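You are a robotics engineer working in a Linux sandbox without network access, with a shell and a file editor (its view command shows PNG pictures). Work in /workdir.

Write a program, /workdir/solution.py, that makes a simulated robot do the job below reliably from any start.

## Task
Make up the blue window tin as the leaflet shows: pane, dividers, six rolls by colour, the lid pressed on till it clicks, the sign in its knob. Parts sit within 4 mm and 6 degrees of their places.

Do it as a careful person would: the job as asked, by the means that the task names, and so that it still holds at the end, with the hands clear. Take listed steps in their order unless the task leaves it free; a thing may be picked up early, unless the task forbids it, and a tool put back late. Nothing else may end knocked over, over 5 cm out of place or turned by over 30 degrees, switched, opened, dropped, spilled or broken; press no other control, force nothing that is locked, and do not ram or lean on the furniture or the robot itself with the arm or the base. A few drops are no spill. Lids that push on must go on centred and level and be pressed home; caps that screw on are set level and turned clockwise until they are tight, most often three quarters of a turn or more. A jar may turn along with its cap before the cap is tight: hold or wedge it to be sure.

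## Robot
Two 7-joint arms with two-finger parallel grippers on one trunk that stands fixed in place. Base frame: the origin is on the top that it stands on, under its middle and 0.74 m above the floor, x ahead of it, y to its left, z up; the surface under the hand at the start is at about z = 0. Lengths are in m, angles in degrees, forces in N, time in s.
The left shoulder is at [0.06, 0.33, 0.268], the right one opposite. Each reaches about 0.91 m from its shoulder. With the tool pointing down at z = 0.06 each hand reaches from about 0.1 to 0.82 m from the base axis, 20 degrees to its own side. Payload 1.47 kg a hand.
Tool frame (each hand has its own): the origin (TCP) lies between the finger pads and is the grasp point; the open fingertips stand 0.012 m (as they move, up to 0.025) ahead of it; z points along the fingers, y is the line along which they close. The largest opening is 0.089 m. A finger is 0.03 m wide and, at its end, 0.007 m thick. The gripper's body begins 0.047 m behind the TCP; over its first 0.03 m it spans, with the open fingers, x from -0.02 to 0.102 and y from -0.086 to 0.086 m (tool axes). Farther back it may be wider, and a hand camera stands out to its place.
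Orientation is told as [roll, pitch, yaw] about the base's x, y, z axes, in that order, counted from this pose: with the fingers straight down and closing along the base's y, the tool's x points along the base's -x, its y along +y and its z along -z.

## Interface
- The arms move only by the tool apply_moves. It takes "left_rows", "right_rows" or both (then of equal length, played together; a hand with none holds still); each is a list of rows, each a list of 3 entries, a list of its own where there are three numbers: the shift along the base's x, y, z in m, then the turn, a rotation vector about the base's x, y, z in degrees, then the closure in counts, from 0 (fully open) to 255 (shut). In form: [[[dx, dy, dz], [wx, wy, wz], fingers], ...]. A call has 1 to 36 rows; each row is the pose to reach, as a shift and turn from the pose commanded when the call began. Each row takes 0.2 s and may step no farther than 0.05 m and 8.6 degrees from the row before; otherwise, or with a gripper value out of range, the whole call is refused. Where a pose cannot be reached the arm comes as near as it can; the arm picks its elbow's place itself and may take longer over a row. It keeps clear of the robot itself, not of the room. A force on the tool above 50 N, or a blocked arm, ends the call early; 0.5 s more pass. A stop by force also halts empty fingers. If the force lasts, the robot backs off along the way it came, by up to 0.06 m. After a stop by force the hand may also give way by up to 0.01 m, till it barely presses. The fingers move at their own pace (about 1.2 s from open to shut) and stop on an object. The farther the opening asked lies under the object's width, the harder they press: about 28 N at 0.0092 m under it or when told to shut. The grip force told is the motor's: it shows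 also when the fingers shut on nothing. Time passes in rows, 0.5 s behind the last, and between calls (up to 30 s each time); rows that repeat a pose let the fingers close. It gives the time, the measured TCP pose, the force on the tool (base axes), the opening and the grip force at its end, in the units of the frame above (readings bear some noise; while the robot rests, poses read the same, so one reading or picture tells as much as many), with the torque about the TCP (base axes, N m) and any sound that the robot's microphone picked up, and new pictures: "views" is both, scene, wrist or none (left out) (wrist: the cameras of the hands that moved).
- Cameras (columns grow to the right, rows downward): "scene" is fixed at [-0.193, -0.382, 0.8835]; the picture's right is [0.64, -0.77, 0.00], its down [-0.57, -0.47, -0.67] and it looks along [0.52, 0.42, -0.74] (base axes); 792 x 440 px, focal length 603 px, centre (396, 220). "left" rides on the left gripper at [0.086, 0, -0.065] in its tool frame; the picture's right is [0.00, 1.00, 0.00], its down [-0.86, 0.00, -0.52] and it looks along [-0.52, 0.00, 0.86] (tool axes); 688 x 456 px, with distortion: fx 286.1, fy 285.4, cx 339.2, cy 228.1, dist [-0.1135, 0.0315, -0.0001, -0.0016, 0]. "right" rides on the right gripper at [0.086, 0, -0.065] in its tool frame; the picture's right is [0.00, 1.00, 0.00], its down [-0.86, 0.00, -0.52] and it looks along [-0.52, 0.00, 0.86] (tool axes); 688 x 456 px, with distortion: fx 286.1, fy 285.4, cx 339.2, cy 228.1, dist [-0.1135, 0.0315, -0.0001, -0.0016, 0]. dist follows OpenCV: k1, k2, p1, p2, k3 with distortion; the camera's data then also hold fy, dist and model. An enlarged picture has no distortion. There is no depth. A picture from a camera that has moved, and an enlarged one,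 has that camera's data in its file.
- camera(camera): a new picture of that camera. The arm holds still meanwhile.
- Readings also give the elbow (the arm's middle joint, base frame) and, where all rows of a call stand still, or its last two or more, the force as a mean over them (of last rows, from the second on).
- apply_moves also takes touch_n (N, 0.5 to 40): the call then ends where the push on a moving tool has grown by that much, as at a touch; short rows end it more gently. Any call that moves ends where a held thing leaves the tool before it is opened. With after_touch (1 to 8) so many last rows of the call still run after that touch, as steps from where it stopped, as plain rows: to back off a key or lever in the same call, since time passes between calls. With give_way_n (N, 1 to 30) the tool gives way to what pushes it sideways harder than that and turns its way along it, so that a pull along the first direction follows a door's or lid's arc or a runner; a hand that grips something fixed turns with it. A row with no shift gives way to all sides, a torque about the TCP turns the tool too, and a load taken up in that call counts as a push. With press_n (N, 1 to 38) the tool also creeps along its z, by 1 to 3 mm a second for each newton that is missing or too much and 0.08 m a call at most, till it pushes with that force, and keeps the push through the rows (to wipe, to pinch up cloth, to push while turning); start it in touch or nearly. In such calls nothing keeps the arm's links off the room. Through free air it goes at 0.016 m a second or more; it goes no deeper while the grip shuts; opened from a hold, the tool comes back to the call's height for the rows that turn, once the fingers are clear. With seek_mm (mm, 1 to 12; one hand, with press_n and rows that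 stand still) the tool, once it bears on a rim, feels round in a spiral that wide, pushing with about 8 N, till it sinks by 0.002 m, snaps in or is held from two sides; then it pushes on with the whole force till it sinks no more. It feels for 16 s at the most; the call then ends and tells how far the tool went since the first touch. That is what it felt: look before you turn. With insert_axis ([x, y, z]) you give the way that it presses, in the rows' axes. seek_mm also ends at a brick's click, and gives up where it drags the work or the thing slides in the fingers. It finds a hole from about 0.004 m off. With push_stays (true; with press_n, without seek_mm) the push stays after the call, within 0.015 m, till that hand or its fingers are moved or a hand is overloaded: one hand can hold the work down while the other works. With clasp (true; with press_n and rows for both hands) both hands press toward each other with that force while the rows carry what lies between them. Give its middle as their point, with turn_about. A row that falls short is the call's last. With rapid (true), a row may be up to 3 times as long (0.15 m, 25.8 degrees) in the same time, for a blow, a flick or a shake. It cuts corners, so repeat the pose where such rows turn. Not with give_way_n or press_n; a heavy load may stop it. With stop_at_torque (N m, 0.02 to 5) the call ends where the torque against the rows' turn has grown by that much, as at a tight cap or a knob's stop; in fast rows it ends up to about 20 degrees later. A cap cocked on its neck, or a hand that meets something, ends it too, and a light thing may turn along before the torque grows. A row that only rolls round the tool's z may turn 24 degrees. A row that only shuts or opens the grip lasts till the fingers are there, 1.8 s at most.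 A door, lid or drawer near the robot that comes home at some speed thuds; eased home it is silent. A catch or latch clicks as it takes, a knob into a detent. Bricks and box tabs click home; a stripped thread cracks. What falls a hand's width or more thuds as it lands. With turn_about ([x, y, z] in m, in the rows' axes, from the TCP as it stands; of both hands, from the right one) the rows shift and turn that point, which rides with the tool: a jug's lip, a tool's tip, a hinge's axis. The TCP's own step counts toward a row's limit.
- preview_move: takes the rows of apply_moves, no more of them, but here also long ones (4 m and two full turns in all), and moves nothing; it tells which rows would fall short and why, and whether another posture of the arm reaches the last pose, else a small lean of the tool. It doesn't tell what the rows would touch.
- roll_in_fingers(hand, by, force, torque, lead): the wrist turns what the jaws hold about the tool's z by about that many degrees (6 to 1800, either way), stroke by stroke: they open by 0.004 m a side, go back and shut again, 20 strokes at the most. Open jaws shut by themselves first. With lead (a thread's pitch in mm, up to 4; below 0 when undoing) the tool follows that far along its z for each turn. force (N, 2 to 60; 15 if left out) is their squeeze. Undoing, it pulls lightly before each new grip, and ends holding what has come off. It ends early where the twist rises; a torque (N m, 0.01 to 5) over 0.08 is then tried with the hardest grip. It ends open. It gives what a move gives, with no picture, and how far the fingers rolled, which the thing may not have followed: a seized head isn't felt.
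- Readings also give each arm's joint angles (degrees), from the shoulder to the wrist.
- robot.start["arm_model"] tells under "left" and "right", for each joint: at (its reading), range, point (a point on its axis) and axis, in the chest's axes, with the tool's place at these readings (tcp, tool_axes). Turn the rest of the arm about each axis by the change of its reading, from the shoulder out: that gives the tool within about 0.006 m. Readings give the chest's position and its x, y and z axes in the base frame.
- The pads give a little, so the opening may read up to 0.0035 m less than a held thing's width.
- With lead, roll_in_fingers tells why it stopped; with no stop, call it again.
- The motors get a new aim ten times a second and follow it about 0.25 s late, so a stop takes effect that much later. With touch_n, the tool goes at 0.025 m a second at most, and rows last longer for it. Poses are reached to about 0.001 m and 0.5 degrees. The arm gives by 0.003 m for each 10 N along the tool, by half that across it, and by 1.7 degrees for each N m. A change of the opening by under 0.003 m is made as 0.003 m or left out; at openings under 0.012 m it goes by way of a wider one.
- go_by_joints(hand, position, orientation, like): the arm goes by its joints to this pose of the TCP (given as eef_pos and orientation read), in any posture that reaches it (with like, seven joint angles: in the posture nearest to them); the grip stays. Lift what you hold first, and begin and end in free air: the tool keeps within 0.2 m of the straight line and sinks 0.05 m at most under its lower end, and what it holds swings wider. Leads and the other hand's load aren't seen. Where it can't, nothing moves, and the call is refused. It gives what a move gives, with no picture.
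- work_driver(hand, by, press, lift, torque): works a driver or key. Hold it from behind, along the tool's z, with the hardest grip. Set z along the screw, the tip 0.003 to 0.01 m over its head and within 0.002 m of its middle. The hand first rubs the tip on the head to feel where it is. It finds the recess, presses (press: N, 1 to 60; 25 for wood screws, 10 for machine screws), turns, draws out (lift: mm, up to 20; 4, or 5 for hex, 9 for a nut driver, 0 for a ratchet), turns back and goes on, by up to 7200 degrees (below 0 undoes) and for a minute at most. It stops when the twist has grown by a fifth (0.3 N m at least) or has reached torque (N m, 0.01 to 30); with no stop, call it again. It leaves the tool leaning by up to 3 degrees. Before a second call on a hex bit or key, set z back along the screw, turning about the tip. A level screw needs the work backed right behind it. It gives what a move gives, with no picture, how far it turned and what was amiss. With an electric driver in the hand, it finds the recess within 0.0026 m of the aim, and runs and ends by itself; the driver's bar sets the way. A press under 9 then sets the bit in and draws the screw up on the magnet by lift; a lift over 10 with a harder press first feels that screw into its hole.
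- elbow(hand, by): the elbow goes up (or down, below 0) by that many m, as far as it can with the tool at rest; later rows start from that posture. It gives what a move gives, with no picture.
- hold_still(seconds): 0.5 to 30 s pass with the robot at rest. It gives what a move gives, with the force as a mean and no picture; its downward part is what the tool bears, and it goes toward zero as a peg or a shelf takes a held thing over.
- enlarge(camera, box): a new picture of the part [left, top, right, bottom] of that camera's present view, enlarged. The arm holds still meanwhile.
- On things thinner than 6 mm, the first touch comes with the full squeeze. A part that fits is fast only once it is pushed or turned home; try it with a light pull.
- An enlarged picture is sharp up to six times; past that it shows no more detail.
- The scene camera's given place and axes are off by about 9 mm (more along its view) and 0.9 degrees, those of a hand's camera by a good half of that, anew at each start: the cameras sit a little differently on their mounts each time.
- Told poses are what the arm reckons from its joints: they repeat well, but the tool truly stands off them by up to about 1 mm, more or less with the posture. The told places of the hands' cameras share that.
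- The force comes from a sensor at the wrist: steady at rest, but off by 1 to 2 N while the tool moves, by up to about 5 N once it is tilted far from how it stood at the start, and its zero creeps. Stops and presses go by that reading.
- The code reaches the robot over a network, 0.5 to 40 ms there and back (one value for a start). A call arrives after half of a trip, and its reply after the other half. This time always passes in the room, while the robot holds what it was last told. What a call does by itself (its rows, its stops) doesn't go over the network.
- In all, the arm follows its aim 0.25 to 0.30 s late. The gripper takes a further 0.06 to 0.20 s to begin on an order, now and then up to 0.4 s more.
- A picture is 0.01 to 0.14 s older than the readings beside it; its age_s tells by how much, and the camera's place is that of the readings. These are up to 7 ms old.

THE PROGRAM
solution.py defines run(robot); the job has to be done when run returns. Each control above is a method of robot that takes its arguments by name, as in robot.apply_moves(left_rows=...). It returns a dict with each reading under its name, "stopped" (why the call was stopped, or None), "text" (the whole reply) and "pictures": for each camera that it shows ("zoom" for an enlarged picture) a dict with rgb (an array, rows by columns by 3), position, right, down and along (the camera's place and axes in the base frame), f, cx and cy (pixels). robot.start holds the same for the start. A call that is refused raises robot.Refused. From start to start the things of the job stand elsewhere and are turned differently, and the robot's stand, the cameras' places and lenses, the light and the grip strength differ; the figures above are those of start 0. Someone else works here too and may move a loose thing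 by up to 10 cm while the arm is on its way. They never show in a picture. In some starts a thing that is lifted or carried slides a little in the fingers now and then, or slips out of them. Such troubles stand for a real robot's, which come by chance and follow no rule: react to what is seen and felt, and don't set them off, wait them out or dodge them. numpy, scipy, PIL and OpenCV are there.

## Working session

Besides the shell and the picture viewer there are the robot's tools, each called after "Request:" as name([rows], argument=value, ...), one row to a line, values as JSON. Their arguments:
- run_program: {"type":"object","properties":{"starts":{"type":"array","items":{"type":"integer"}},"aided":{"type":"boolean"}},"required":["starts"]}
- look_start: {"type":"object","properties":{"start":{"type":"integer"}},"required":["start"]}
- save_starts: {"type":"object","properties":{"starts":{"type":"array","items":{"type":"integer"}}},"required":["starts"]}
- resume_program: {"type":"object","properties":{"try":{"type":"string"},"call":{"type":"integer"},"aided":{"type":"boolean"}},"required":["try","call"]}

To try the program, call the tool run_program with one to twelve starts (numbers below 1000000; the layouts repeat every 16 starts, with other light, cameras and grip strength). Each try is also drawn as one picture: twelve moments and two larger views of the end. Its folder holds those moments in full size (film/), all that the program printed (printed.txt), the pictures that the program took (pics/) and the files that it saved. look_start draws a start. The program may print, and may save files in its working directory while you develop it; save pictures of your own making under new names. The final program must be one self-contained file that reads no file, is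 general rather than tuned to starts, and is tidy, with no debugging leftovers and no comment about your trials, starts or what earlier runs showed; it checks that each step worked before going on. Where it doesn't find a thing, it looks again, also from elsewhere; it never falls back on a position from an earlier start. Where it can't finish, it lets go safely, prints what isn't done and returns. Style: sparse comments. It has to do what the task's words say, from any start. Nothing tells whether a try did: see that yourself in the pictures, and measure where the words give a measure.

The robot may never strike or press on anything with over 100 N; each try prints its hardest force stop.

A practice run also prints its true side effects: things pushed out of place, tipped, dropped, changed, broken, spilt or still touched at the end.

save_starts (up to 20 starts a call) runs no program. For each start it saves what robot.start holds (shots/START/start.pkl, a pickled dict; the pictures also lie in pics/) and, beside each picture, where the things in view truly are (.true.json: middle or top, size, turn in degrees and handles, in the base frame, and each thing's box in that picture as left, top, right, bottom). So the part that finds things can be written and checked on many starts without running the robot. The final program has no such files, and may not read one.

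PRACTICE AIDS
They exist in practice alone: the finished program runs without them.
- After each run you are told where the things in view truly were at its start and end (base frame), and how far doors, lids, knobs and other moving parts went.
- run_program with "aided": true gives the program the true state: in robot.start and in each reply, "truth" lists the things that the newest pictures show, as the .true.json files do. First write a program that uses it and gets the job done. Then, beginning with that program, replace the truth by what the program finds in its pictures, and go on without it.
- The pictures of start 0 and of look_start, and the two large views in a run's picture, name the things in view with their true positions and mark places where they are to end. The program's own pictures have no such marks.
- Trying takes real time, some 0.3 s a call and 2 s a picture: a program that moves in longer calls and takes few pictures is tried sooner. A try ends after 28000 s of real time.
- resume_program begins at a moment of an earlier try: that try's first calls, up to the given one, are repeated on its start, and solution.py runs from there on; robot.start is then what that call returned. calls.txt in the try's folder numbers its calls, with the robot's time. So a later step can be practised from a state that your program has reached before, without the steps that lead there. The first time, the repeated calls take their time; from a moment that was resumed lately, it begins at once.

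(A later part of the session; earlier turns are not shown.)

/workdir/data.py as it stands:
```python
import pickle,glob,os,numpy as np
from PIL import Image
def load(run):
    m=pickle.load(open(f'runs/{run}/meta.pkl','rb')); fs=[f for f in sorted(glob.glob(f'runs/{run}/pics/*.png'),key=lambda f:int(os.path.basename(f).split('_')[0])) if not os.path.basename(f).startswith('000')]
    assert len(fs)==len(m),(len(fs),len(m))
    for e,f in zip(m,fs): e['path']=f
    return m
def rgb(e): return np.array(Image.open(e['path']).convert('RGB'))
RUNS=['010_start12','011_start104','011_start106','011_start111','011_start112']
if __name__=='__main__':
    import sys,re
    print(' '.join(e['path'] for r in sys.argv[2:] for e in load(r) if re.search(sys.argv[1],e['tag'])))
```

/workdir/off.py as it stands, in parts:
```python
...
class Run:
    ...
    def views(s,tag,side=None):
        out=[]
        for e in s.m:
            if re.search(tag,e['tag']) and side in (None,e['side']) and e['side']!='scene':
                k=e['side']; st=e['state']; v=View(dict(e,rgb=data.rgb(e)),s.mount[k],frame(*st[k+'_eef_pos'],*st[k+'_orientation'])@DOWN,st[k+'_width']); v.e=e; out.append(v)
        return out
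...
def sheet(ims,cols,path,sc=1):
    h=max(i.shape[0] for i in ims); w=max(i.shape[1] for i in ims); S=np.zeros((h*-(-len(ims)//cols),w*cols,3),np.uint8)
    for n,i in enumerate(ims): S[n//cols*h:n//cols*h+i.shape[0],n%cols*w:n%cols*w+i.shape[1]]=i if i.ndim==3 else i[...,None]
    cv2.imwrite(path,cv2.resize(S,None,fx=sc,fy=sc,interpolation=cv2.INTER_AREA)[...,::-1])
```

```bash
cd /workdir && sed -n 420,830p main.py
```

```text
Grip = namedtuple("Grip", "width opening squeeze release")


class Part(Thing):
    """A thing that goes into the tin. Its seat is its pose in the tin's frame."""
    turns, tilts, foot = (0, 180), (0, 15, -15, 25, -25, 35, -35, 45, -45), 0.0
    placed, tries, lying, lost, doubted = False, 0, False, False, None

    def set_pose(self, pose, inside=False):
        self.pose = pose

    def lose(self):
        self.pose, self.lost = None, True

    def hold(self, tilt=0):
        """The tool's pose in the part's frame, leaning about the line along which the fingers close."""
        tip, sin, cos = fingertips(self.grip.width), np.sin(np.radians(tilt)), np.cos(np.radians(tilt))
        z = self.top - self.depth + tip * cos + 0.011 * abs(sin)
        return frame(x=(tip - 0.008) * sin, z=z) @ DOWN @ frame(pitch=tilt)


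class Plate(Part):
    """A flat part; its origin is the middle of its lower edge. The marks (x, z in mm) tell its top from its foot."""
    grip, depth = Grip(0.003, 0.022, 0.0, 0.016), 0.02

    def __init__(self, name, length, height, tint, seat, marks=()):
        box = [(-length / 2, length / 2, -1.5, 1.5, 0, height)]
        super().__init__(name, Boxes(box, tint, step=4))
        self.face, self.upper = face(length, height, 0, tint), Boxes(box, tint, step=4, above=16)
        self.edge = Boxes(box, None if tint is GLASS else tint, step=4, above=height - 1)
        self.length, self.top, self.size, self.seat = length * MM, height * MM, length / 2 * MM + 0.02, seat
        self.marks = np.array([(x, 0, z) for x, z in marks]).reshape(-1, 3) * MM
        self.centre, self.flip = self.top / 2 * UP, frame(z=self.top, roll=180)
        self.by_ends = self.length < OPEN - 0.01
        span = self.length if self.by_ends else self.top
        self.side_grip = Grip(span, min(span + 0.009, OPEN), span - 0.009, min(span + 0.009, OPEN))

    def set_pose(self, pose, inside=False):
        leaning = tilt_of(pose) > 15
        self.pose, self.lying, self.depth = pose, tilt_of(pose) > 58, 0.012 if leaning else 0.02
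        self.shape = self.edge if inside else self.body if leaning else self.upper
        self.spread = [0, 0.003, 0.004, 0, 1.5, 1] if inside else [0.01, 0.005, 0.004, 8 if leaning else 3, 2, 2]

    def side_grasps(self):
        """Ways to pinch it by its edges where it has fallen: a penalty, the tool's pose."""
        normal = self.pose[:3, 1] * np.sign(self.pose[2, 1])
        top = axes_at(apply(self.pose, self.centre) + 0.0015 * normal, self.pose[:3, 2 if self.by_ends else 0], normal)
        end = self.length / 2 - 0.015
        shifts, pitches = ((0, -0.012, 0.012), range(-60, 61, 15)) if self.by_ends else ((-0.048, 0.048, -end, end), (0, -15, 15))
        for shift, turn, pitch, lean, bite in product(shifts, (0, 180), pitches, (0, -3, 3, -10, 10, -19, 19), (6, 3, 1.5)):
            depth = bite * MM + self.side_grip.width / 2 * abs(np.sin(np.radians(lean))) - 0.015 * abs(np.sin(np.radians(pitch)))
            tips = top @ frame(x=shift, z=-depth, roll=lean, yaw=turn) @ DOWN @ frame(pitch=pitch)
            yield 9 / bite + (lean / 12) ** 2 + abs(pitch) / 8 + 20 * abs(shift), tips @ frame(z=-fingertips(self.side_grip.width))


class Roll(Part):
    grip, side_grip, depth = Grip(0.05, 0.064, 0.04, 0.053), Grip(0.05, 0.06, 0.04, 0.06), 0.019
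    top, foot, centre, turns = 0.049, 0.049, np.zeros(3), range(0, 360, 20)

    def __init__(self, colour, x, y):
        super().__init__(colour + " roll", ROLL_END, Cylinder(TINTS[colour]))
        self.colour, self.seat = colour, frame(x, y, FLOOR + self.foot, yaw=90)

    def set_pose(self, pose, inside=False):
        self.pose, self.lying = pose, tilt_of(pose) > 45
        self.shape, self.size = (self.body, 0.14) if self.lying else (ROLL_END, 0.09)
        self.spread = [0.006, 0.012, 0.012, 10, 5, 0] if self.lying else [0.012, 0.012, 0.006, 0, 0, 0]

    def bed(self):
        """The frame of the lying roll with x along it and z upward."""
        return axes_at(self.pose[:3, 3], self.pose[:3, 2], upward(self.pose[:3, 2]))

    def side_grasps(self):
        for turn, lean in product((0, 180), (0, 12, -12, 24, -24)):
            yield (lean / 15) ** 2, self.bed() @ frame(roll=lean) @ frame(z=0.008, yaw=turn) @ DOWN


class Lid(Part):
    grip, depth = Grip(0.024, 0.045, 0.0, 0.04), 0.023
    top, size, seat, clicked = 0.059, 0.15, frame(z=0.0785), False
    spread = [0.008, 0.008, 0.005, 4, 4, 3]

    def __init__(self):
        lid = (-115, 115, -80, 80, 0, 31.5)
        super().__init__("lid", Boxes([lid], BLUE, bevel=0.9), Boxes([lid, (-23, 23, -12, 12, 0, 59)], BLUE))


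CAMERA, SIGHT = np.array([0.086, 0, -0.065]), np.array([-0.518, 0, 0.855])
HOUSING = np.array([*product(np.linspace(0.03, 0.103, 6), (-0.025, 0, 0.025), np.linspace(-0.05, -0.11, 6)),
                    *product((-0.04, 0, 0.04), (-0.045, 0, 0.045), np.linspace(-0.09, -0.21, 5))])


@lru_cache
def hand_hull(width):
    return np.r_[finger(width, -1), finger(width, 1), HOUSING]


def viewpoint(point, yaw, distance):
    tool = frame(yaw=yaw) @ DOWN
    return frame(*(point - apply(tool, CAMERA + distance * SIGHT))) @ tool


class Hand:
    def __init__(self, robot, side):
        self.robot, self.side, self.sign = robot, side, 1 if side == "right" else -1
        model, chest = robot.start["arm_model"][side], np.array(robot.start["chest position"])
        self.zero, self.limits = np.radians(model["at"]), np.radians(model["range"])
        self.points, self.axes = np.array(model["point"]) + chest, unit(np.array(model["axis"]))
        self.home = np.eye(4)
        self.home[:3, :3], self.home[:3, 3] = np.array(model["tool_axes"]).T, np.array(model["tcp"]) + chest
        self.column = np.array([0.06, -0.33 * self.sign])
        self.mount, self.closure, self.failed = np.zeros(6), 0, []
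        self.load, self.held, self.origin, self.clicked = None, None, None, False
        self.read(robot.start)
        self.aim = self.pose

    def forward(self, joints):
        chain, points, axes = np.eye(4), [], []
        turns = Rotation.from_rotvec(self.axes * (joints - self.zero)[:, None]).as_matrix()
        for point, axis, turn in zip(self.points, self.axes, turns):
            points.append(apply(chain, point))
            axes.append(chain[:3, :3] @ axis)
            link = np.eye(4)
            link[:3, :3], link[:3, 3] = turn, point - turn @ point
            chain = chain @ link
        return chain @ self.home, np.array(points), np.array(axes)

    def joints(self, pose):
        """Joint angles for the pose with the elbow up, or None if it is out of reach."""
        x, y = pose[:2, 3] - self.column
        azimuth = np.degrees(np.arctan2(y, x))
        yaw = np.degrees(np.arctan2(-pose[0, 1], pose[1, 1]))
        joints = np.radians([self.sign * azimuth, -20, 0, 130, 0, 75, self.sign * (180 - (yaw - azimuth) % 360)])
        free = [0, 1, 3, 4, 5, 6]
        for _ in range(30):
            tool, points, axes = self.forward(joints)
            error = np.r_[pose[:3, 3] - tool[:3, 3], 0.3 * np.radians(turn_between(tool, pose))]
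            if np.linalg.norm(error) < 1e-4:
                joints[6] = (joints[6] + np.pi) % (2 * np.pi) - np.pi
                inside = np.minimum(joints - self.limits[:, 0], self.limits[:, 1] - joints).min() > np.radians(2)
                return np.degrees(joints) if inside else None
            slope = np.c_[np.cross(axes, tool[:3, 3] - points), 0.3 * axes].T[:, free]
            step = np.linalg.solve(slope.T @ slope + 1e-5 * np.eye(6), slope.T @ error)
            joints[free] += step * min(1, 0.4 / abs(step).max())
        return None

    def crowding(self, pose, width, things, margin):
        """A penalty for too little room between the hand and the robot, the wall, the table or the things."""
        hull = apply(pose, hand_hull(width))
        gaps = [np.linalg.norm(hull[:, :2] - axis, axis=1).min() - radius
                for axis, radius in ((self.column, 0.06), (self.column * [1, -1], 0.145), (0, 0.06))]
        gaps += [0.68 - hull[:, 0].max(), hull[:, 2].min() + 0.012]
        near = [thing.distance(hull).min() for thing in things]
        return sum((max(margin - gap, 0) / 0.006) ** 2 for gap in gaps + near) + 8 * sum(gap < MM for gap in near)

    def cost(self, pose, width, things, margin=0.012):
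        """How awkward a pose is: by the room, the joints, the reach and what has failed there before."""
        joints = self.joints(pose)
        if joints is None:
            return np.inf
        failures = sum(apart(pose, bad) < 0.012 and np.linalg.norm(turn_between(pose, bad)) < 6 for bad in self.failed)
        strain = (joints[6] / 130) ** 4 + np.sum((pose[:2, 3] - self.column) ** 2) / 0.25
        return self.crowding(pose, width, things, margin) + strain + 30 * failures

    def read(self, reply):
        self.pose = frame(*reply[self.side + "_eef_pos"], *reply[self.side + "_orientation"]) @ DOWN
        self.width = reply[self.side + "_width"]
        self.clicked |= any(sound in reply.get("text", "") for sound in ("snap", "click"))
        if self.load and self.width < self.held.squeeze + 0.0012:
            part, self.load, self.aim = self.load, None, self.pose
            part.lose()
            raise Trouble(f"the {part.name} is not in the fingers")
        return reply

    def rows(self, rows, **options):
        rows = [[list(map(float, shift)), list(map(float, turn)), self.closure] for shift, turn in rows]
        return self.read(self.robot.apply_moves(**{self.side + "_rows": rows}, **options))

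    def stay(self, count, **options):
        return self.rows(np.zeros((count, 2, 3)), **options)

    def grip(self, width):
        closure = float(255 * (1 - width / OPEN))
        if closure != self.closure:
            self.closure = closure
            self.stay(3)

    def take(self, part, grip, origin):
        self.grip(grip.squeeze)
        self.load, self.held, self.origin, self.clicked = part, grip, origin, False
        self.stay(1)
        if abs(self.width - grip.width) > 0.0045:
            self.load = None
            raise Trouble(f"the {part.name} is askew in the fingers")

    def let_go(self):
        self.load = None
        self.grip(self.held.release)

    def move(self, goal, step=0.03, **options):
        """Goes in a straight line; tells whether something stopped it."""
        for _ in range(2):
            shift, turn = goal[:3, 3] - self.aim[:3, 3], turn_between(self.aim, goal)
            count = int(max(np.linalg.norm(shift) / step, np.linalg.norm(turn) / 6)) + 1
            start = self.aim
            for first in range(0, count, 36):
                rows = np.arange(1, min(count - first, 36) + 1)[:, None, None] / count * np.array([shift, turn])
                stopped = self.rows(rows, **options)["stopped"]
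                share = (self.pose - start)[:3, 3] @ shift / (shift @ shift + 1e-9) if stopped else (first + len(rows)) / count
                self.aim = np.eye(4)
                self.aim[:3, :3] = Rotation.from_rotvec(min(share, 1) * turn, degrees=True).as_matrix() @ start[:3, :3]
                self.aim[:3, 3] = start[:3, 3] + share * shift
                if stopped:
                    return True
            if np.linalg.norm(self.pose[:3, 3] - goal[:3, 3]) < 0.003:
                return False
            self.aim = self.pose
        self.failed.append(goal)
        raise Unreachable(f"the {self.side} hand falls short")

    def rise(self, z):
        if self.pose[2, 3] < z - 0.003:
            self.move(at_height(self.aim, z))

    def travel(self, goal):
        """Goes by the joints, doing any turning well ahead of the arms' columns."""
        joints = self.joints(goal)
        if joints is None:
            raise Unreachable(f"the {self.side} hand cannot reach that far")
        legs = [(goal, joints)]
        if np.linalg.norm(turn_between(self.pose, goal)) > 20:
            for end in (goal, self.pose):
                ahead = frame(x=0.3 - end[0, 3]) @ end
                there, via = self.joints(end), self.joints(ahead)
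                if end[0, 3] < 0.27 and there is not None and via is not None and abs(via - there).max() < 90:
                    legs.insert(0, (ahead, via))
        for pose, like in legs:
            angles = Rotation.from_matrix((pose @ DOWN)[:3, :3]).as_euler("xyz", degrees=True)
            try:
                reply = self.robot.go_by_joints(hand=self.side, position=pose[:3, 3].tolist(),
                                                orientation=angles.tolist(), like=like.tolist())
            except self.robot.Refused:
                self.failed.append(goal)
                raise Unreachable(f"the {self.side} arm has no way there") from None
            stopped = self.read(reply)["stopped"]
            self.aim = self.pose if stopped else pose
            if stopped:
                raise Trouble(stopped)

    def look(self, point=None, zoom=1):
        self.read(self.robot.hold_still(seconds=0.5))
        if point is None:
            picture = self.robot.camera(camera=self.side)["pictures"][self.side]
        else:
            lens = self.robot.start["pictures"][self.side]
            ray = apply(inverse(self.pose), point) - CAMERA
            offset = np.array([ray[1], ray @ np.cross(SIGHT, [0, 1, 0])]) / (ray @ SIGHT)
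            size = np.array(lens["rgb"].shape[1::-1])
            half = size / 2 / zoom
            middle = np.clip([lens["cx"], lens["cy"]] + lens["f"] * offset, half, size - half)
            box = np.r_[middle - half, middle + half].astype(int).tolist()
            picture = self.robot.enlarge(camera=self.side, box=box)["pictures"]["zoom"]
        return View(picture, self.mount, self.pose, self.width)


SURVEY = {"right": ((0.42, -0.34, 90, 0), (0.46, -0.4, 180, 22), (0.46, -0.12, 180, 22), (0.42, -0.24, 270, 0)),
          "left": ((0.34, 0.16, 90, 0), (0.38, 0.14, 180, 22), (0.38, 0.4, 180, 22), (0.34, 0.36, 260, 0))}
WIGGLE = ((0, 0), (-1, 0), (1, 0), (-2, 0), (2, 0), (0, -1.5), (0, 1.5), (-3, 0), (3, 0))
MEETING = (0.35, 0, 0.3)
RAILS = (-100, -50, 0, 50, 100)


class Job:
    def __init__(self, robot):
        self.hands = Hand(robot, "right"), Hand(robot, "left")
        self.tin = Thing("tin", TIN, pose=frame(0.3, 0.05))
        self.leaflet = Thing("leaflet", Boxes([(-210, 210, 0, 300, 0, 0)], BRIGHT), Boxes([(-210, 210, 0, 300, -170, 0)], BRIGHT))
        rails = [(-120, 120, y - 10, y + 10, 0, 22) for y in RAILS]
        self.rack = Thing("slotted board", face(250, 250, 8, DARK), Boxes([(-125, 125, -125, 125, 0, 8), *rails], DARK, step=50))
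        self.pane = Plate("pane", 170, 84, GLASS, frame(0, -0.0709, FLOOR))
        self.long = Plate("long divider", 214, 56, TAN, frame(0, 0.0041, FLOOR), product((-37, -35, 35, 37), range(34, 56, 2)))
        self.shorts = [Plate("short divider", 136, 56, TAN, frame(x, 0.0041, FLOOR, yaw=90), product((-1, 1), range(2, 24, 2)))
                       for x in (-0.0361, 0.0361)]
        self.rolls = [Roll(colour, x, y) for colour, x in zip(TINTS, (-0.0723, 0, 0.0723)) for y in (0.0391, -0.031)]
        self.lid = Lid()
        self.sign = Plate("sign", 70, 55, YELLOW, frame(z=0.1235), product(range(-20, 21, 2), range(40, 50, 2)))
        self.parts = [self.pane, self.long, *self.shorts, *self.rolls, self.lid, self.sign]
        self.parked, self.reviewer, self.clutter, self.surveys = set(), None, None, 0

    def other(self, hand):
        return self.hands[hand is self.hands[0]]

    def things(self, without=None):
        return [thing for thing in (self.tin, self.leaflet, *self.parts) if thing.pose is not None and thing is not without]

    def park(self, hand):
        """Puts the hand aside, facing the tin."""
        if hand not in self.parked:
            hand.rise(CARRY)
            x, y = self.tin.pose[:2, 3]
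            hand.travel(frame(max(x, 0.3), y - 0.38 * hand.sign, 0.4, yaw=90 * hand.sign) @ DOWN)
            if not hand.load:
                hand.grip(OPEN)
            self.parked.add(hand)

    def use(self, hand):
        self.park(self.other(hand))
        self.parked.discard(hand)

    # Finding things

    def overview(self):
        """Pictures of the whole table, from other places each time."""
        views, round_ = [], self.surveys % 3
        self.surveys += 1
        for hand in self.hands:
            if not hand.load:
                self.use(hand)
                hand.grip(OPEN)
                for x, y, yaw, tilt in SURVEY[hand.side]:
                    shift = (0, -0.05, 0.04)[round_]
                    with suppress(Unreachable):
                        hand.travel(frame(x + shift, y + shift * hand.sign / 2, 0.37, yaw=yaw + 400 * shift) @ DOWN @ frame(pitch=tilt))
                        views.append(hand.look())
        return views

    def around(self, hand, point, size, count=3):
        """Close pictures of a point from several sides."""
        self.use(hand)
        hand.rise(0.2)
        if not hand.load:
            hand.grip(OPEN)
        x, y = point[:2] - hand.column
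        views, azimuth = [], np.degrees(np.arctan2(y, x))
        for k, wanted in enumerate(np.linspace(300, 60, count)):
            options = []
            for turn, farther in product(range(-60, 61, 20), (0, 0.06, 0.12)):
                distance = 0.28 + 0.04 * (k % 2) + farther
                pose = viewpoint(point, azimuth + wanted + turn, distance)
                cost = hand.cost(pose, OPEN, self.things(), 0.03) + (turn / 25) ** 2 + farther / 0.04
                options.append((cost, distance, pose))
            for cost, distance, pose in sorted(options, key=lambda option: option[0])[:3]:
                with suppress(Unreachable):
                    if cost < 30:
                        hand.travel(pose)
                        views.append(hand.look(point, max(0.75 * distance / size, 1.4)))
                    break
        if len(views) < 2:
            raise Trouble("there is no way to a close look")
        return views

    def tin_guess(self, views):
        return sweep(views, face(223, 153, 90, BLUE), np.eye(4), 0.09, range(0, 180, 4), 3, blur=2)

    def calibrate(self, hand, guess):
        """Finds the tin and, from its known shape, how the hand's camera sits on its mount."""
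        views, results = self.around(hand, apply(guess, 0.06 * UP), 0.135, 4), []
        spread = [0.012, 0.012, 0, 0, 0, 4]
        for flip in (0, 180):
            hand.mount[:] = 0
            pose = search(views, TIN, guess @ frame(yaw=flip), spread)
            pose = refine(views, TIN, pose, spread, (16, 12, 8, 5, 3, 2, 2), hand.mount)
            results.append((support(views, TIN, pose), pose, hand.mount.copy()))
        score, pose, mount = max(results, key=lambda result: result[0])
        if score > 0.6:
            self.tin.pose, hand.mount[:] = pose, mount
        else:
            hand.mount[:] = 0
        return score > 0.6

    def begin(self):
        for _ in range(3):
            views = self.overview()
            for guess in self.tin_guess(views):
                if self.calibrate(self.hands[1], guess) and self.calibrate(self.hands[0], self.tin.pose):
                    self.parked.clear()
                    return self.find_parts(views)
        raise Trouble("the tin is not to be found")

    def find_tin(self, views):
        guesses = [guess @ frame(yaw=flip) for guess in self.tin_guess(views) for flip in (0, 180)]
        pose, score = best_fit(views, TIN, guesses, [0.01, 0.01, 0, 0, 0, 4])
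        if score > 0.4:
            self.set_tin(pose)

    def set_tin(self, pose):
        for part in self.parts:
            if part.placed:
                part.pose = pose @ inverse(self.tin.pose) @ part.pose
        if apart(pose, self.tin.pose) > 0.02:
            self.parked.clear()
        self.tin.pose = pose

    def find_parts(self, views):
        shape = self.leaflet.shape
        guesses = sweep(views, shape, frame(z=0.005, roll=60), 0, range(-130, -49, 2), 10)
        pose, score = best_fit(views, shape, guesses, [0.03, 0.004, 0.004, 0, 1.5, 1])
        if score > 0.55:
            self.leaflet.pose = pose
        for part in self.parts:
            if not part.placed and not any(hand.load is part for hand in self.hands):
                part.pose = None
        if self.lid.pose is None:
            guesses = sweep(views, face(230, 160, 38, BLUE), frame(z=0.005), 0.04, range(0, 180, 4), 3, [self.tin])
            pose, score = best_fit(views, self.lid.shape, guesses, self.lid.spread)
            self.lid.pose = pose if score > 0.4 else None
        self.find_plates(views)
        self.find_rolls(views)
        for plate in self.parts:
            if isinstance(plate, Plate) and plate.lost and plate.pose is None:
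                self.find_fallen(views, plate)
```

```bash
cd /workdir && sed -n 830,1227p main.py
```

```text
                self.find_fallen(views, plate)
        self.clutter = cv2.dilate(np.linalg.norm(edges_from_above(views, 0.004, None, 1.5), axis=2), np.ones((25, 25)))

    def find_plates(self, views):
        guesses = sweep(views, self.rack.shape, np.eye(4), 0.008, range(0, 90, 3), 2, [self.tin])
        board, _ = best_fit(views, self.rack.shape, guesses, [0.005, 0.005, 0, 0, 0, 3])
        slots = Boxes([(-120, 120, y - 2.5, y + 2.5, 22, 22) for y in RAILS], DARK)
        self.rack.pose = max(board, board @ frame(yaw=90), key=lambda pose: support(views, slots, pose))
        rails = [self.rack.pose @ frame(y=y * MM, z=0.008) for y in RAILS]
        for plate in sorted((self.sign, self.long, *self.shorts, self.pane), key=lambda plate: plate.lost):
            if plate.pose is None:
                pose, score = best_fit(views, plate.upper, rails, [0.045, 0.003, 0, 0, 0, 1])
                if score > (0.6 if plate.lost else 0.45):
                    plate.set_pose(pose)
                    rails = [rail for rail in rails if abs((inverse(pose) @ rail)[1, 3]) > 0.02]

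    def find_fallen(self, views, plate):
        """Looks for a plate that lies, leans or stands outside the slots."""
        bulky = [thing for thing in self.things() if not isinstance(thing, Plate)]
        guesses = []
        for level, avoid in ((0.004, bulky), (0.035, bulky), (0.1, [])):
            for flat in sweep(views, plate.face, frame(z=level), level, range(0, 180, 5), 4, avoid):
                guesses += [flat @ frame(roll=90 + slope) @ frame(*-plate.centre) for slope in (0, 20, -20, 40, -40)]
        for foot in (0, 0.022):
            guesses += sweep(views, plate.edge, frame(z=foot), foot + plate.top, range(0, 180, 2), 4, self.things(), blur=1)
        found = [fit(views, plate.body, pose, [0.008, 0.012, 0.008, 12, 3, 3]) for pose in guesses]
        for pose, score in sorted(found, key=lambda item: -item[1]):
            if score > 0.45 and all(thing.distance(apply(pose, [plate.centre]))[0] > 0.008 for thing in self.things()):
                return plate.set_pose(pose)

    def find_rolls(self, views):
        def take(found, colour=None):
            for pose, score in sorted(found, key=lambda item: -item[1]):
                seen = colour_of(views, pose)
                wanted = [roll for roll in self.rolls if roll.pose is None and roll.colour == seen]
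                core = apply(pose, np.linspace(-0.03, 0.03, 5)[:, None] * UP)
                if wanted and score > 0.45 and colour in (None, seen) and all(t.distance(core).min() > 0.017 for t in self.things()):
                    wanted[0].set_pose(pose)

        guesses = sweep(views, ROLL_END, frame(z=0.053), 0.102, [0], 8, self.things(), blur=1)
        standing = [fit(views, ROLL_END, pose, [0.004, 0.004, 0.005, 0, 0, 0]) for pose in guesses]
        take([(pose, score) for pose, score in standing if score > 0.62])
        for colour in reversed(TINTS):
            if any(roll.pose is None for roll in self.rolls if roll.colour == colour):
                shape = Cylinder(TINTS[colour])
                guesses = sweep(views, shape, frame(z=0.027, pitch=90), 0.027, range(0, 180, 10), 20, self.things() + [self.rack])
                take([fit(views, shape, pose, [0.004, 0.008, 0.015, 10, 0, 0]) for pose in guesses], colour)

    def survey(self):
        views = self.overview()
        self.find_tin(views)
        self.find_parts(views)
        self.reviewer = None

    def inspect(self, hand, part):
        """Measures where the part is from close by."""
        point = apply(part.pose, part.centre if part.lying else 0.6 * part.top * UP)
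        views = self.around(hand, point, part.size)
        pose, score = fit(views, part.shape, part.pose, part.spread)
        if score < (0.42 if part.lying else 0.52) or part in self.rolls and colour_of(views, pose) != part.colour:
            part.lose()
            raise Trouble(f"the {part.name} is not where it was")
        if part.lying and part not in self.rolls and upside_down(views, part, pose):
            pose = pose @ part.flip
        part.pose = levelled(pose) if tilt_of(pose) < 1.5 else pose

    def review(self, hand, fresh=None):
        """Measures the tin and checks the part just put in, and the rolls that stand in it."""
        for again in (False, True):
            height = 0.135 if self.sign.placed else 0.11 if self.lid.placed else 0.06
            views = self.around(hand, apply(self.tin.pose, height * UP), 0.135)
            pose, score = fit(views, TIN, self.tin.pose, [0.006, 0.006, 0, 0, 0, 3])
            if score > (0.3 if self.lid.placed else 0.5):
                break
            if again:
                raise Trouble("the tin is not to be found")
            self.survey()
        self.set_tin(pose)
        self.reviewer = hand
        for part in self.parts:
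            if part.placed and (part is fresh or part is self.lid or part in self.rolls and not self.lid.placed):
                self.check(views, part, 0.0025 if part is fresh and part.tries < 3 else 0.0032)

    def check(self, views, part, tolerance):
        seat = self.seat(part)
        pose, score = fit(views, part.shape, seat, part.spread)
        if score < 0.5:
            pose, score = best_fit(views, part.shape, [frame(z=z) @ seat for z in np.arange(0, 0.03, 0.007)], part.spread)
        error, seen = inverse(seat) @ pose, score > 0.4
        if part is self.lid and self.lid.clicked:
            part.pose = pose if seen else seat
        elif seen:
            part.pose = pose
            part.placed = part is not self.lid and apart(pose, seat) < tolerance and error[2, 3] < 0.0035 and tilt_of(error) < 3.5
        else:
            part.placed = False
            part.lose()

    def seat(self, part):
        if part is self.sign and self.lid.placed:
            return at_height(levelled(self.lid.pose), part.seat[2, 3])
        return self.tin.pose @ part.seat

    # Handling things

    def ease(self, hand, part, pose, width, margin=0.012):
        if hand.joints(at_height(pose, CARRY)) is None:
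            return np.inf
        return hand.cost(pose, width, self.things(without=part), margin)

    def seats(self, hand, part, hold):
        poses = [self.seat(part) @ frame(yaw=turn) for turn in (0, 180)]
        return sorted(((self.ease(hand, part, pose @ hold, part.grip.release, 0.005), pose) for pose in poses), key=lambda option: option[0])

    def plan(self, part, hands=None):
        """The easiest way to take the part to its seat: the hand, its pose at the grasp and its hold on the part."""
        best = (np.inf,)
        for hand in hands or self.hands:
            across = 20 * ((part.pose[1, 3] - self.tin.pose[1, 3]) * hand.sign > 0.12)
            if part.lying:
                options = [(across + penalty + self.digging(part, tool), tool, part.pose) for penalty, tool in part.side_grasps()]
            else:
                options = []
                for tilt in part.tilts:
                    if across + (tilt / 12) ** 2 < best[0]:
                        penalty = across + (tilt / 12) ** 2 + self.seats(hand, part, part.hold(tilt))[0][0]
                        poses = [part.pose @ frame(yaw=turn) for turn in part.turns]
                        options += [(penalty, pose @ part.hold(tilt), pose) for pose in poses]
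            for penalty, tool, pose in sorted(options, key=lambda option: option[0]):
                if penalty < best[0]:
                    cost = penalty + self.ease(hand, part, tool, (part.side_grip if part.lying else part.grip).opening)
                    best = min(best, (cost, hand, tool, inverse(pose) @ tool), key=lambda option: option[0])
        if best[0] == np.inf:
            raise Trouble(f"the {part.name} is out of reach")
        return best[1:]

    def digging(self, part, tool):
        """A penalty for fingers that would have to sink into the table or the slotted board."""
        hull = apply(tool, hand_hull(part.side_grip.width))
        hull = hull[hull[:, 2] < 0.025]
        return 5 * (min(hull[:, 2].min(initial=0), self.rack.distance(hull).min(initial=0)) / MM) ** 2

    def room(self, part, tool, width):
        return min(thing.distance(apply(tool, hand_hull(width))).min() for thing in self.things(without=part))

    def roll_clear(self, hand, roll):
        """Rolls a lying roll under the fingertips, away from what it lies against."""
        bed = roll.bed()
        way = min(1, -1, key=lambda way: hand.crowding(bed @ frame(y=0.04 * way, z=0.008) @ DOWN, 0.0, self.things(roll), 0.06))
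        over = [bed @ frame(y=-0.002 * way, z=0.025 + fingertips(0.04), yaw=turn) @ DOWN for turn in (90, -90)]
        start = min(over, key=lambda pose: self.ease(hand, roll, pose, 0.04))
        hand.travel(at_height(start, CARRY))
        hand.grip(0.04)
        if hand.move(frame(z=0.06) @ start, touch_n=8) or hand.move(frame(z=0.005) @ start, step=0.003, touch_n=5):
            hand.failed.append(start)
            raise Trouble(f"the fingers met something over the {roll.name}")
        hand.move(frame(z=-0.006) @ start, step=MM, touch_n=3)
        hand.move(frame(z=-0.002) @ hand.aim)
        hand.move(frame(*0.032 * way * bed[:3, 1]) @ hand.aim, step=0.002, touch_n=10)
        hand.move(frame(z=0.01) @ hand.aim, step=0.002)
        hand.rise(CARRY)
        roll.pose = frame(*0.016 * way * bed[:3, 1]) @ roll.pose

    def pick(self, hand, part, grasp):
        grip, back = part.side_grip if part.lying else part.grip, upward(grasp[:3, 1])
        before = frame(*(0.07 if part.lying else 0.045) * back) @ grasp
        hand.travel(at_height(before, CARRY))
        hand.grip(grip.opening)
        touched = hand.move(before, touch_n=8)
        _, score = fit([hand.look()], part.shape, part.pose, [0.002, 0.002, 0.002, 0, 0, 0])
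        if score < 0.5 and (part.doubted is None or apart(part.doubted, part.pose) > 0.003):
            part.doubted = part.pose
            raise Trouble(f"the {part.name} seems to have been moved")
        if touched or hand.move(grasp, step=0.002, touch_n=5) and hand.pose[2, 3] > grasp[2, 3] + 0.003:
            hand.failed.append(grasp)
            hand.move(before)
            raise Trouble(f"the hand met something beside the {part.name}")
        hand.take(part, grip, grasp)
        hand.rise(CARRY)

    def offer_roll(self, giver, taker, roll, middle):
        """Turns the roll's open end to the taker; tells the roll's pose as the taker sees it, and the hold."""
        def facing(distance):
            return middle @ frame(z=distance) @ DOWN

        def show(offer):
            giver.travel(offer)
            taker.travel(facing(0.15))
            return taker.look(apply(middle, roll.top * UP), 2.5)

        offers = [frame(*MEETING, 0, -45 * end, 90 * end * giver.sign) @ DOWN @ frame(z=-0.008) for end in (1, -1)]
        roughness = []
        for offer in offers:
            view = show(offer)
            pose, _ = fit([view], ROLL_END, middle, [0.012, 0.012, 0, 0, 0, 0])
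            roughness.append(crinkles(view, pose))
            taker.travel(facing(0.26))
        views = [show(offers[np.argmax(roughness)])]
        taker.grip(0.07)
        taker.move(facing(0.095))
        pose, score = fit(views + [taker.look()], ROLL_END, middle, [0.012, 0.012, 0.004, 0, 0, 0])
        if score < 0.4:
            raise Trouble("the roll is not seen in the other hand")
        return pose, roll.hold()

    def offer_plate(self, giver, taker, plate, held):
        """Turns the plate's upper edge to the taker; tells the plate's pose as the taker sees it, and the hold."""
        plate.depth, options = 0.016, []
        for turn, tilt in product((0, 180), (0, 15, -15, 25, -25)):
            hold = frame(yaw=turn) @ plate.hold(tilt)
            if hold[0, 0] * held[0, 3] < 0.01 and hold[0, 2] * held[0, 3] > -0.005:
                placing = min(self.seats(taker, plate, hold)[0][0], 50) + (tilt / 12) ** 2
                for side, lean, swing in product((90, -90), (30, 45, 60, 75), (0, 30, -30)):
                    pose = frame(*MEETING, 0, -lean, swing - 90 * giver.sign) @ frame(*-plate.centre, yaw=side)
                    steep = max(tilt_of(pose @ held @ DOWN), lean)
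                    if steep < 85:
                        cost = giver.cost(pose @ held, OPEN, []) + taker.cost(pose @ frame(z=0.1) @ hold, OPEN, [])
                        options.append((placing + cost + (steep / 45) ** 2 + abs(swing) / 30, pose, hold))
        _, pose, hold = min(options, key=lambda option: option[0])
        giver.travel(pose @ held)
        views = []
        for aside in (0.08, 0):
            taker.travel(pose @ frame(y=aside * np.sign(held[1, 2]), z=0.1) @ hold)
            views.append(taker.look())
        taker.grip(0.03)
        seen, score = fit(views, plate.body, pose, [0.005, 0.005, 0.004, 4, 2, 4])
        return seen if score > 0.4 else pose, hold

    def hand_over(self, giver, part, held):
        """The other hand takes a part that was lying by its upper end."""
        taker = self.other(giver)
        self.parked.discard(taker)
        try:
            if part in self.rolls:
                pose, hold = self.offer_roll(giver, taker, part, frame(*MEETING, 0, -45, -90 * giver.sign))
            else:
                pose, hold = self.offer_plate(giver, taker, part, held)
            taker.move(pose @ frame(z=0.035) @ hold)
            if taker.move(pose @ hold, step=0.002, touch_n=5):
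                raise Trouble("the hands have met")
            taker.take(part, part.grip, None)
        except Trouble:
            taker.grip(part.grip.opening)
            taker.move(taker.aim @ frame(z=-0.08))
            raise
        giver.let_go()
        giver.move(giver.aim @ frame(z=-0.08), step=0.01)
        part.pose = None
        self.use(taker)
        return taker, hold

    def tin_in_place(self, watcher):
        view = watcher.look(apply(self.tin.pose, 0.05 * UP), 2.5)
        pose, score = fit([view], TIN, self.tin.pose, [0.004, 0.004, 0, 0, 0, 2])
        return score > 0.3 and apart(pose, self.tin.pose) < 0.006

    def lower(self, hand, seat, hold, slack, height=0.0):
        """Feels the part down to that height over its seat, trying a little to the sides where it catches."""
        for x, y in WIGGLE:
            goal = seat @ frame(x * MM, y * MM, height) @ hold
            hand.move(at_height(goal, hand.pose[2, 3] + 0.003), touch_n=8)
            if not hand.move(goal, step=MM, touch_n=3) or hand.pose[2, 3] - goal[2, 3] < slack:
                return
            hand.move(frame(z=0.003) @ hand.aim)
        raise Trouble(f"the {hand.load.name} catches on something")

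    def press_lid(self, hand):
        for force, rows in ((12, 8), (25, 8), (38, 8), (38, 24)):
            if force < 30 or not hand.clicked:
                hand.stay(rows, press_n=force, insert_axis=[0, 0, -1])
        hand.aim = hand.pose
        if not hand.clicked:
            hand.move(frame(z=-0.016) @ hand.aim, step=MM, touch_n=40)
        if not hand.clicked:
            raise Trouble("the lid has not clicked")
        self.lid.clicked = True

    def hover(self, hand, part, hold):
        """Brings the part over its seat, either way round; tells the seat."""
        height = 0.03 if part in (self.lid, self.sign) else 0.102
        checked = False
        for _ in range(3):
            seat = self.seats(hand, part, hold)[0][1]
            with suppress(Unreachable):
                hand.rise(CARRY)
                hand.travel(at_height(seat @ hold, CARRY + 0.02 * (part is self.sign)))
                if checked or self.tin_in_place(self.other(hand)):
                    hand.move(seat @ frame(z=height) @ hold)
                    return seat
                checked = True
                self.review(self.other(hand))
                self.use(hand)
        raise Trouble(f"there is no way to the {part.name}'s seat")

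    def set_in(self, hand, part, hold):
        seat = self.hover(hand, part, hold)
        if part in self.shorts:
            # Its back end runs close by the wall, and the fingers must stay over the long divider.
            self.lower(hand, frame(*-0.002 * self.tin.pose[:3, 1]) @ seat, hold, 0, 0.075)
            self.lower(hand, seat, hold, 0.004, part.depth + 0.002)
        elif part in self.rolls:
            self.lower(hand, seat, hold, 0.02, 0.004)
        else:
            self.lower(hand, seat, hold, 0.013 if part in (self.lid, self.sign) else 0.03, -0.003)
        if part is self.lid:
            self.press_lid(hand)
        hand.let_go()
        hand.rise(CARRY)

    def confirm(self, hand, part):
        part.set_pose(self.seat(part), inside=part is not self.sign)
        part.placed = True
        self.review(hand, part)

    def next_part(self):
        return next((part for part in self.parts if not part.placed), None)

    def put(self, part):
        if part.pose is None:
            self.survey()
        if part.pose is None:
            return self.confirm(self.hands[part.tries % 2], part)
        hand = self.plan(part)[0]
        placer = self.other(hand) if part.lying else hand
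        if self.reviewer is not placer:
            self.review(placer)
            if part is not self.next_part() or part.pose is None:
                return
        for again in range(4):
            self.inspect(hand, part)
            _, grasp, hold = self.plan(part, [hand])
            if again == 3 or part not in self.rolls or not part.lying or self.room(part, grasp, part.side_grip.opening) > 0.002:
                break
            self.roll_clear(hand, part)
        self.pick(hand, part, grasp)
        if part.lying:
            hand, hold = self.hand_over(hand, part, hold)
        self.set_in(hand, part, hold)
        self.confirm(hand, part)

    def free_spot(self, hand, part):
        """A pose for the part on the bare table."""
        middle = np.s_[70:-70:12, 90:180:12]
        spots = GRID[middle].reshape(-1, 3)
        room = np.min([thing.distance(spots) for thing in self.things(part) + [self.rack]], 0)
        best = np.argsort(self.clutter[middle].ravel() + 20 * np.maximum(part.size - 0.03 - room, 0))[:30]
        poses = [frame(*spot + part.foot * UP, yaw=turn) for spot in spots[best] for turn in range(0, 360, 90)]
        return min(poses, key=lambda pose: self.ease(hand, part, pose @ part.hold(), part.grip.opening) + 10 * abs(pose[1, 3]))

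    def set_down(self, hand):
        """Puts what the hand holds back where it came from."""
        part = hand.load
        self.use(hand)
        if hand.origin is None:
            part.set_pose(self.free_spot(hand, part))
            hand.origin = part.pose @ part.hold()
        hand.rise(CARRY)
        with suppress(Trouble):
            hand.travel(at_height(hand.origin, CARRY))
            hand.move(frame(z=0.04) @ hand.origin, touch_n=5)
            self.lower(hand, hand.origin @ DOWN, DOWN, 0.01)
        if hand.load:
            hand.move(at_height(hand.aim, hand.origin[2, 3]), step=0.002, touch_n=3)
            hand.let_go()

    def recover(self):
        """Lifts the hands clear and sets down whatever is held."""
        self.reviewer = None
        for hand in sorted(self.hands, key=lambda hand: hand.load is not None):
            with suppress(Trouble):
                if hand.load:
                    self.set_down(hand)
                if hand.pose[2, 3] < CARRY - 0.01:
                    hand.grip(min(hand.width + 0.01, OPEN))
                    hand.rise(CARRY)

    def work(self):
        self.begin()
        while (part := self.next_part()) and part.tries < 8:
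            part.tries += 1
            try:
                self.put(part)
            except Trouble as trouble:
                print(f"Trying again: {trouble}.")
                self.recover()


def run(robot):
    job = Job(robot)
    try:
        job.work()
    except Trouble as trouble:
        print(trouble)
    for hand in job.hands:
        with suppress(Trouble):
            job.park(hand)
    undone = [part.name for part in job.parts if not part.placed]
    print("Not done: " + ", ".join(undone) if undone else "The tin is made up.")
```

```bash
cd /workdir && grep -n "class Plate" -A22 main_v2.py && grep -n "def find_plates" -A28 main_v2.py && grep -n "YELLOW\|^TAN" main_v2.py && ls runs | tail -30 && cat t13.py
```

```text
404:class Plate(Part):
405-    thickness, depth, opening, squeeze, release = 0.003, 0.02, 0.022, 0.0, 0.016
406-
407-    def __init__(self, name, length, height, tint, seat):
408-        box = [(-length / 2, length / 2, -1.5, 1.5, 14, height)]
409-        super().__init__(name, Boxes(box, tint, step=4))
410-        self.edge = Boxes(box, None if tint is GLASS else tint, step=4, above=height - 1)
411-        self.top, self.size, self.seat = height * MM, length / 2 * MM + 0.02, seat
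412-
413-    def set_pose(self, pose, inside=False):
414-        self.pose = pose
415-        self.shape = self.edge if inside else self.body
416-        self.spread = [0, 0.003, 0.004, 0, 1.5, 1] if inside else [0.01, 0.004, 0.003, 3, 1, 2]
417-
418-
419-class Roll(Part):
420-    thickness, depth, opening, squeeze, release = 0.05, 0.019, 0.064, 0.04, 0.053
421-    top, turns = 0.049, range(0, 360, 20)
422-
423-    def __init__(self, colour, x, y):
424-        super().__init__(colour + " roll", ROLL_END, Cylinder(TINTS[colour]))
425-        self.colour, self.seat = colour, frame(x, y, FLOOR + self.top, yaw=90)
426-
756:    def find_plates(self, views):
757-        rails = [self.rack.pose @ frame(yaw=turn) @ frame(y=y, z=0.008) for turn in (0, 90) for y in np.linspace(-0.1, 0.1, 5)]
758-        for plate in (self.sign, self.long, *self.shorts, self.pane):
759-            if plate.pose is None:
760-                pose, score = best_fit(views, plate.body, rails, [0.045, 0.003, 0, 0, 0, 1])
761-                if score > 0.45:
762-                    plate.set_pose(pose)
763-                    rails = [rail for rail in rails if abs(rail[:3, 0] @ pose[:3, 0]) > 0.7 and abs((inverse(pose) @ rail)[1, 3]) > 0.02]
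764-
765-    def find_rolls(self, views):
766-        def take(found, colour=None):
767-            for pose, score in sorted(found, key=lambda item: -item[1]):
768-                seen = colour_of(views, pose)
769-                wanted = [roll for roll in self.rolls if roll.pose is None and roll.colour == seen]
770-                core = apply(pose, np.linspace(-0.03, 0.03, 5)[:, None] * UP)
771-                if wanted and score > 0.45 and colour in (None, seen) and all(t.distance(core).min() > 0.017 for t in self.things()):
772-                    wanted[0].set_pose(pose)
773-
774-        guesses = sweep(views, ROLL_END, frame(z=0.053), 0.102, [0], 8, self.things(), blur=1)
775-        standing = [fit(views, ROLL_END, pose, [0.004, 0.004, 0.005, 0, 0, 0]) for pose in guesses]
776-        take([(pose, score) for pose, score in standing if score > 0.62])
777-        for colour in reversed(TINTS):
778-            if any(roll.pose is None for roll in self.rolls if roll.colour == colour):
779-                shape = Cylinder(TINTS[colour])
780-                guesses = sweep(views, shape, frame(z=0.027, pitch=90), 0.027, range(0, 180, 10), 20, self.things() + [self.rack])
781-                take([fit(views, shape, pose, [0.004, 0.008, 0.015, 10, 0, 0]) for pose in guesses], colour)
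782-
783-    def survey(self):
784-        views = self.overview()
62:TAN = (0.8, 0.2, -0.5)
63:YELLOW = (-1.0, 1.6, -0.6)
629:        self.sign = Plate("sign", 70, 55, YELLOW, frame(z=0.1235))
014_start208
014_start212
015_start209
015_start210
015_start211
015_start213
015_start214
015_start215
015_start216
015_start217
015_start219
015_start221
015_start222
015_start223
016_start221
017_start214
017_start215
017_start216
017_start217
017_start219
017_start221
018_start214
019_start300
019_start301
019_start302
019_start303
019_start304
019_start305
019_start306
019_start307
from off import *
import json,glob
def setup(k):
    class R: start=pickle.load(open(f'shots/{k}/start.pkl','rb'))
    T=[]
    for f in glob.glob(f'shots/{k}/pics/*.true.json'):
        for t in json.load(open(f))['things']:
            if not any(o['name']==t['name'] and o['centre']==t['centre'] for o in T): T.append(t)
    j=Job(R); g=lambda n:[t for t in T if n in t['name']]
    t=g('window tin')[0]; j.tin.pose=frame(*t['centre'][:2],0,yaw=t['yaw'])@frame(y=-.0015)
    t=g('leaflet')[0]; j.leaflet.pose=frame(*t['centre'][:2],.005,yaw=t['yaw'])@frame(y=-.0974,roll=60)
    for p in j.parts:
        c=g(p.name.replace(' roll',' cracker'))
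        if not c: continue
        t=c[0]; T.remove(t)
        if isinstance(p,Roll): p.set_pose(frame(*t['centre'],pitch=t['tilt'],yaw=t['yaw']+90) if t['tilt'] else frame(*t['centre']))
        else: p.pose=frame(*t['centre'],yaw=t['yaw'])@frame(z=-p.top/2)
    return j
if __name__=='__main__':
  for k in range(16):
    j=setup(k); o=[]; t0=time.time()
    for p in j.parts:
        if p.pose is None: o.append('?'); continue
        try:
            h,hold,pose=j.plan(p); tool=pose@hold; c1=j.ease(h,p,tool,.06 if p.lying else p.opening); s=h.side[0]+('L' if p.lying else '')
            if p.lying: h=j.other(h); hold=p.hold(); p.set_pose(p.seat)
            c2,seat=j.seats(h,p,hold)[0]; tl=tilt_of(tool@DOWN); o.append('%s%s:%.0f/%.0f'%(s,'t%.0f'%tl if tl>1 else '',c1,c2)); p.pose=seat; p.placed=True
        except Trouble as e: o.append('X')
    print(k,*o,'%.0fs'%(time.time()-t0))
```

```bash
cd /workdir
cat > t23.py <<'E'
from off import *
import glob,itertools
ims=[]
for r in ['017_start219','019_start300','019_start307']:
    R=Run(r); m=R.m
    groups=[list(g) for t,g in itertools.groupby(m,key=lambda e:e['tag']) if 'overview' in t]
    R.m=groups[0]; V=R.views('','left')
    ims+=[v.picture['rgb'] for v in V]
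sheet(ims,4,'v/a.png',0.72)
E
python3 t23.py
```

```text
(no output)
```

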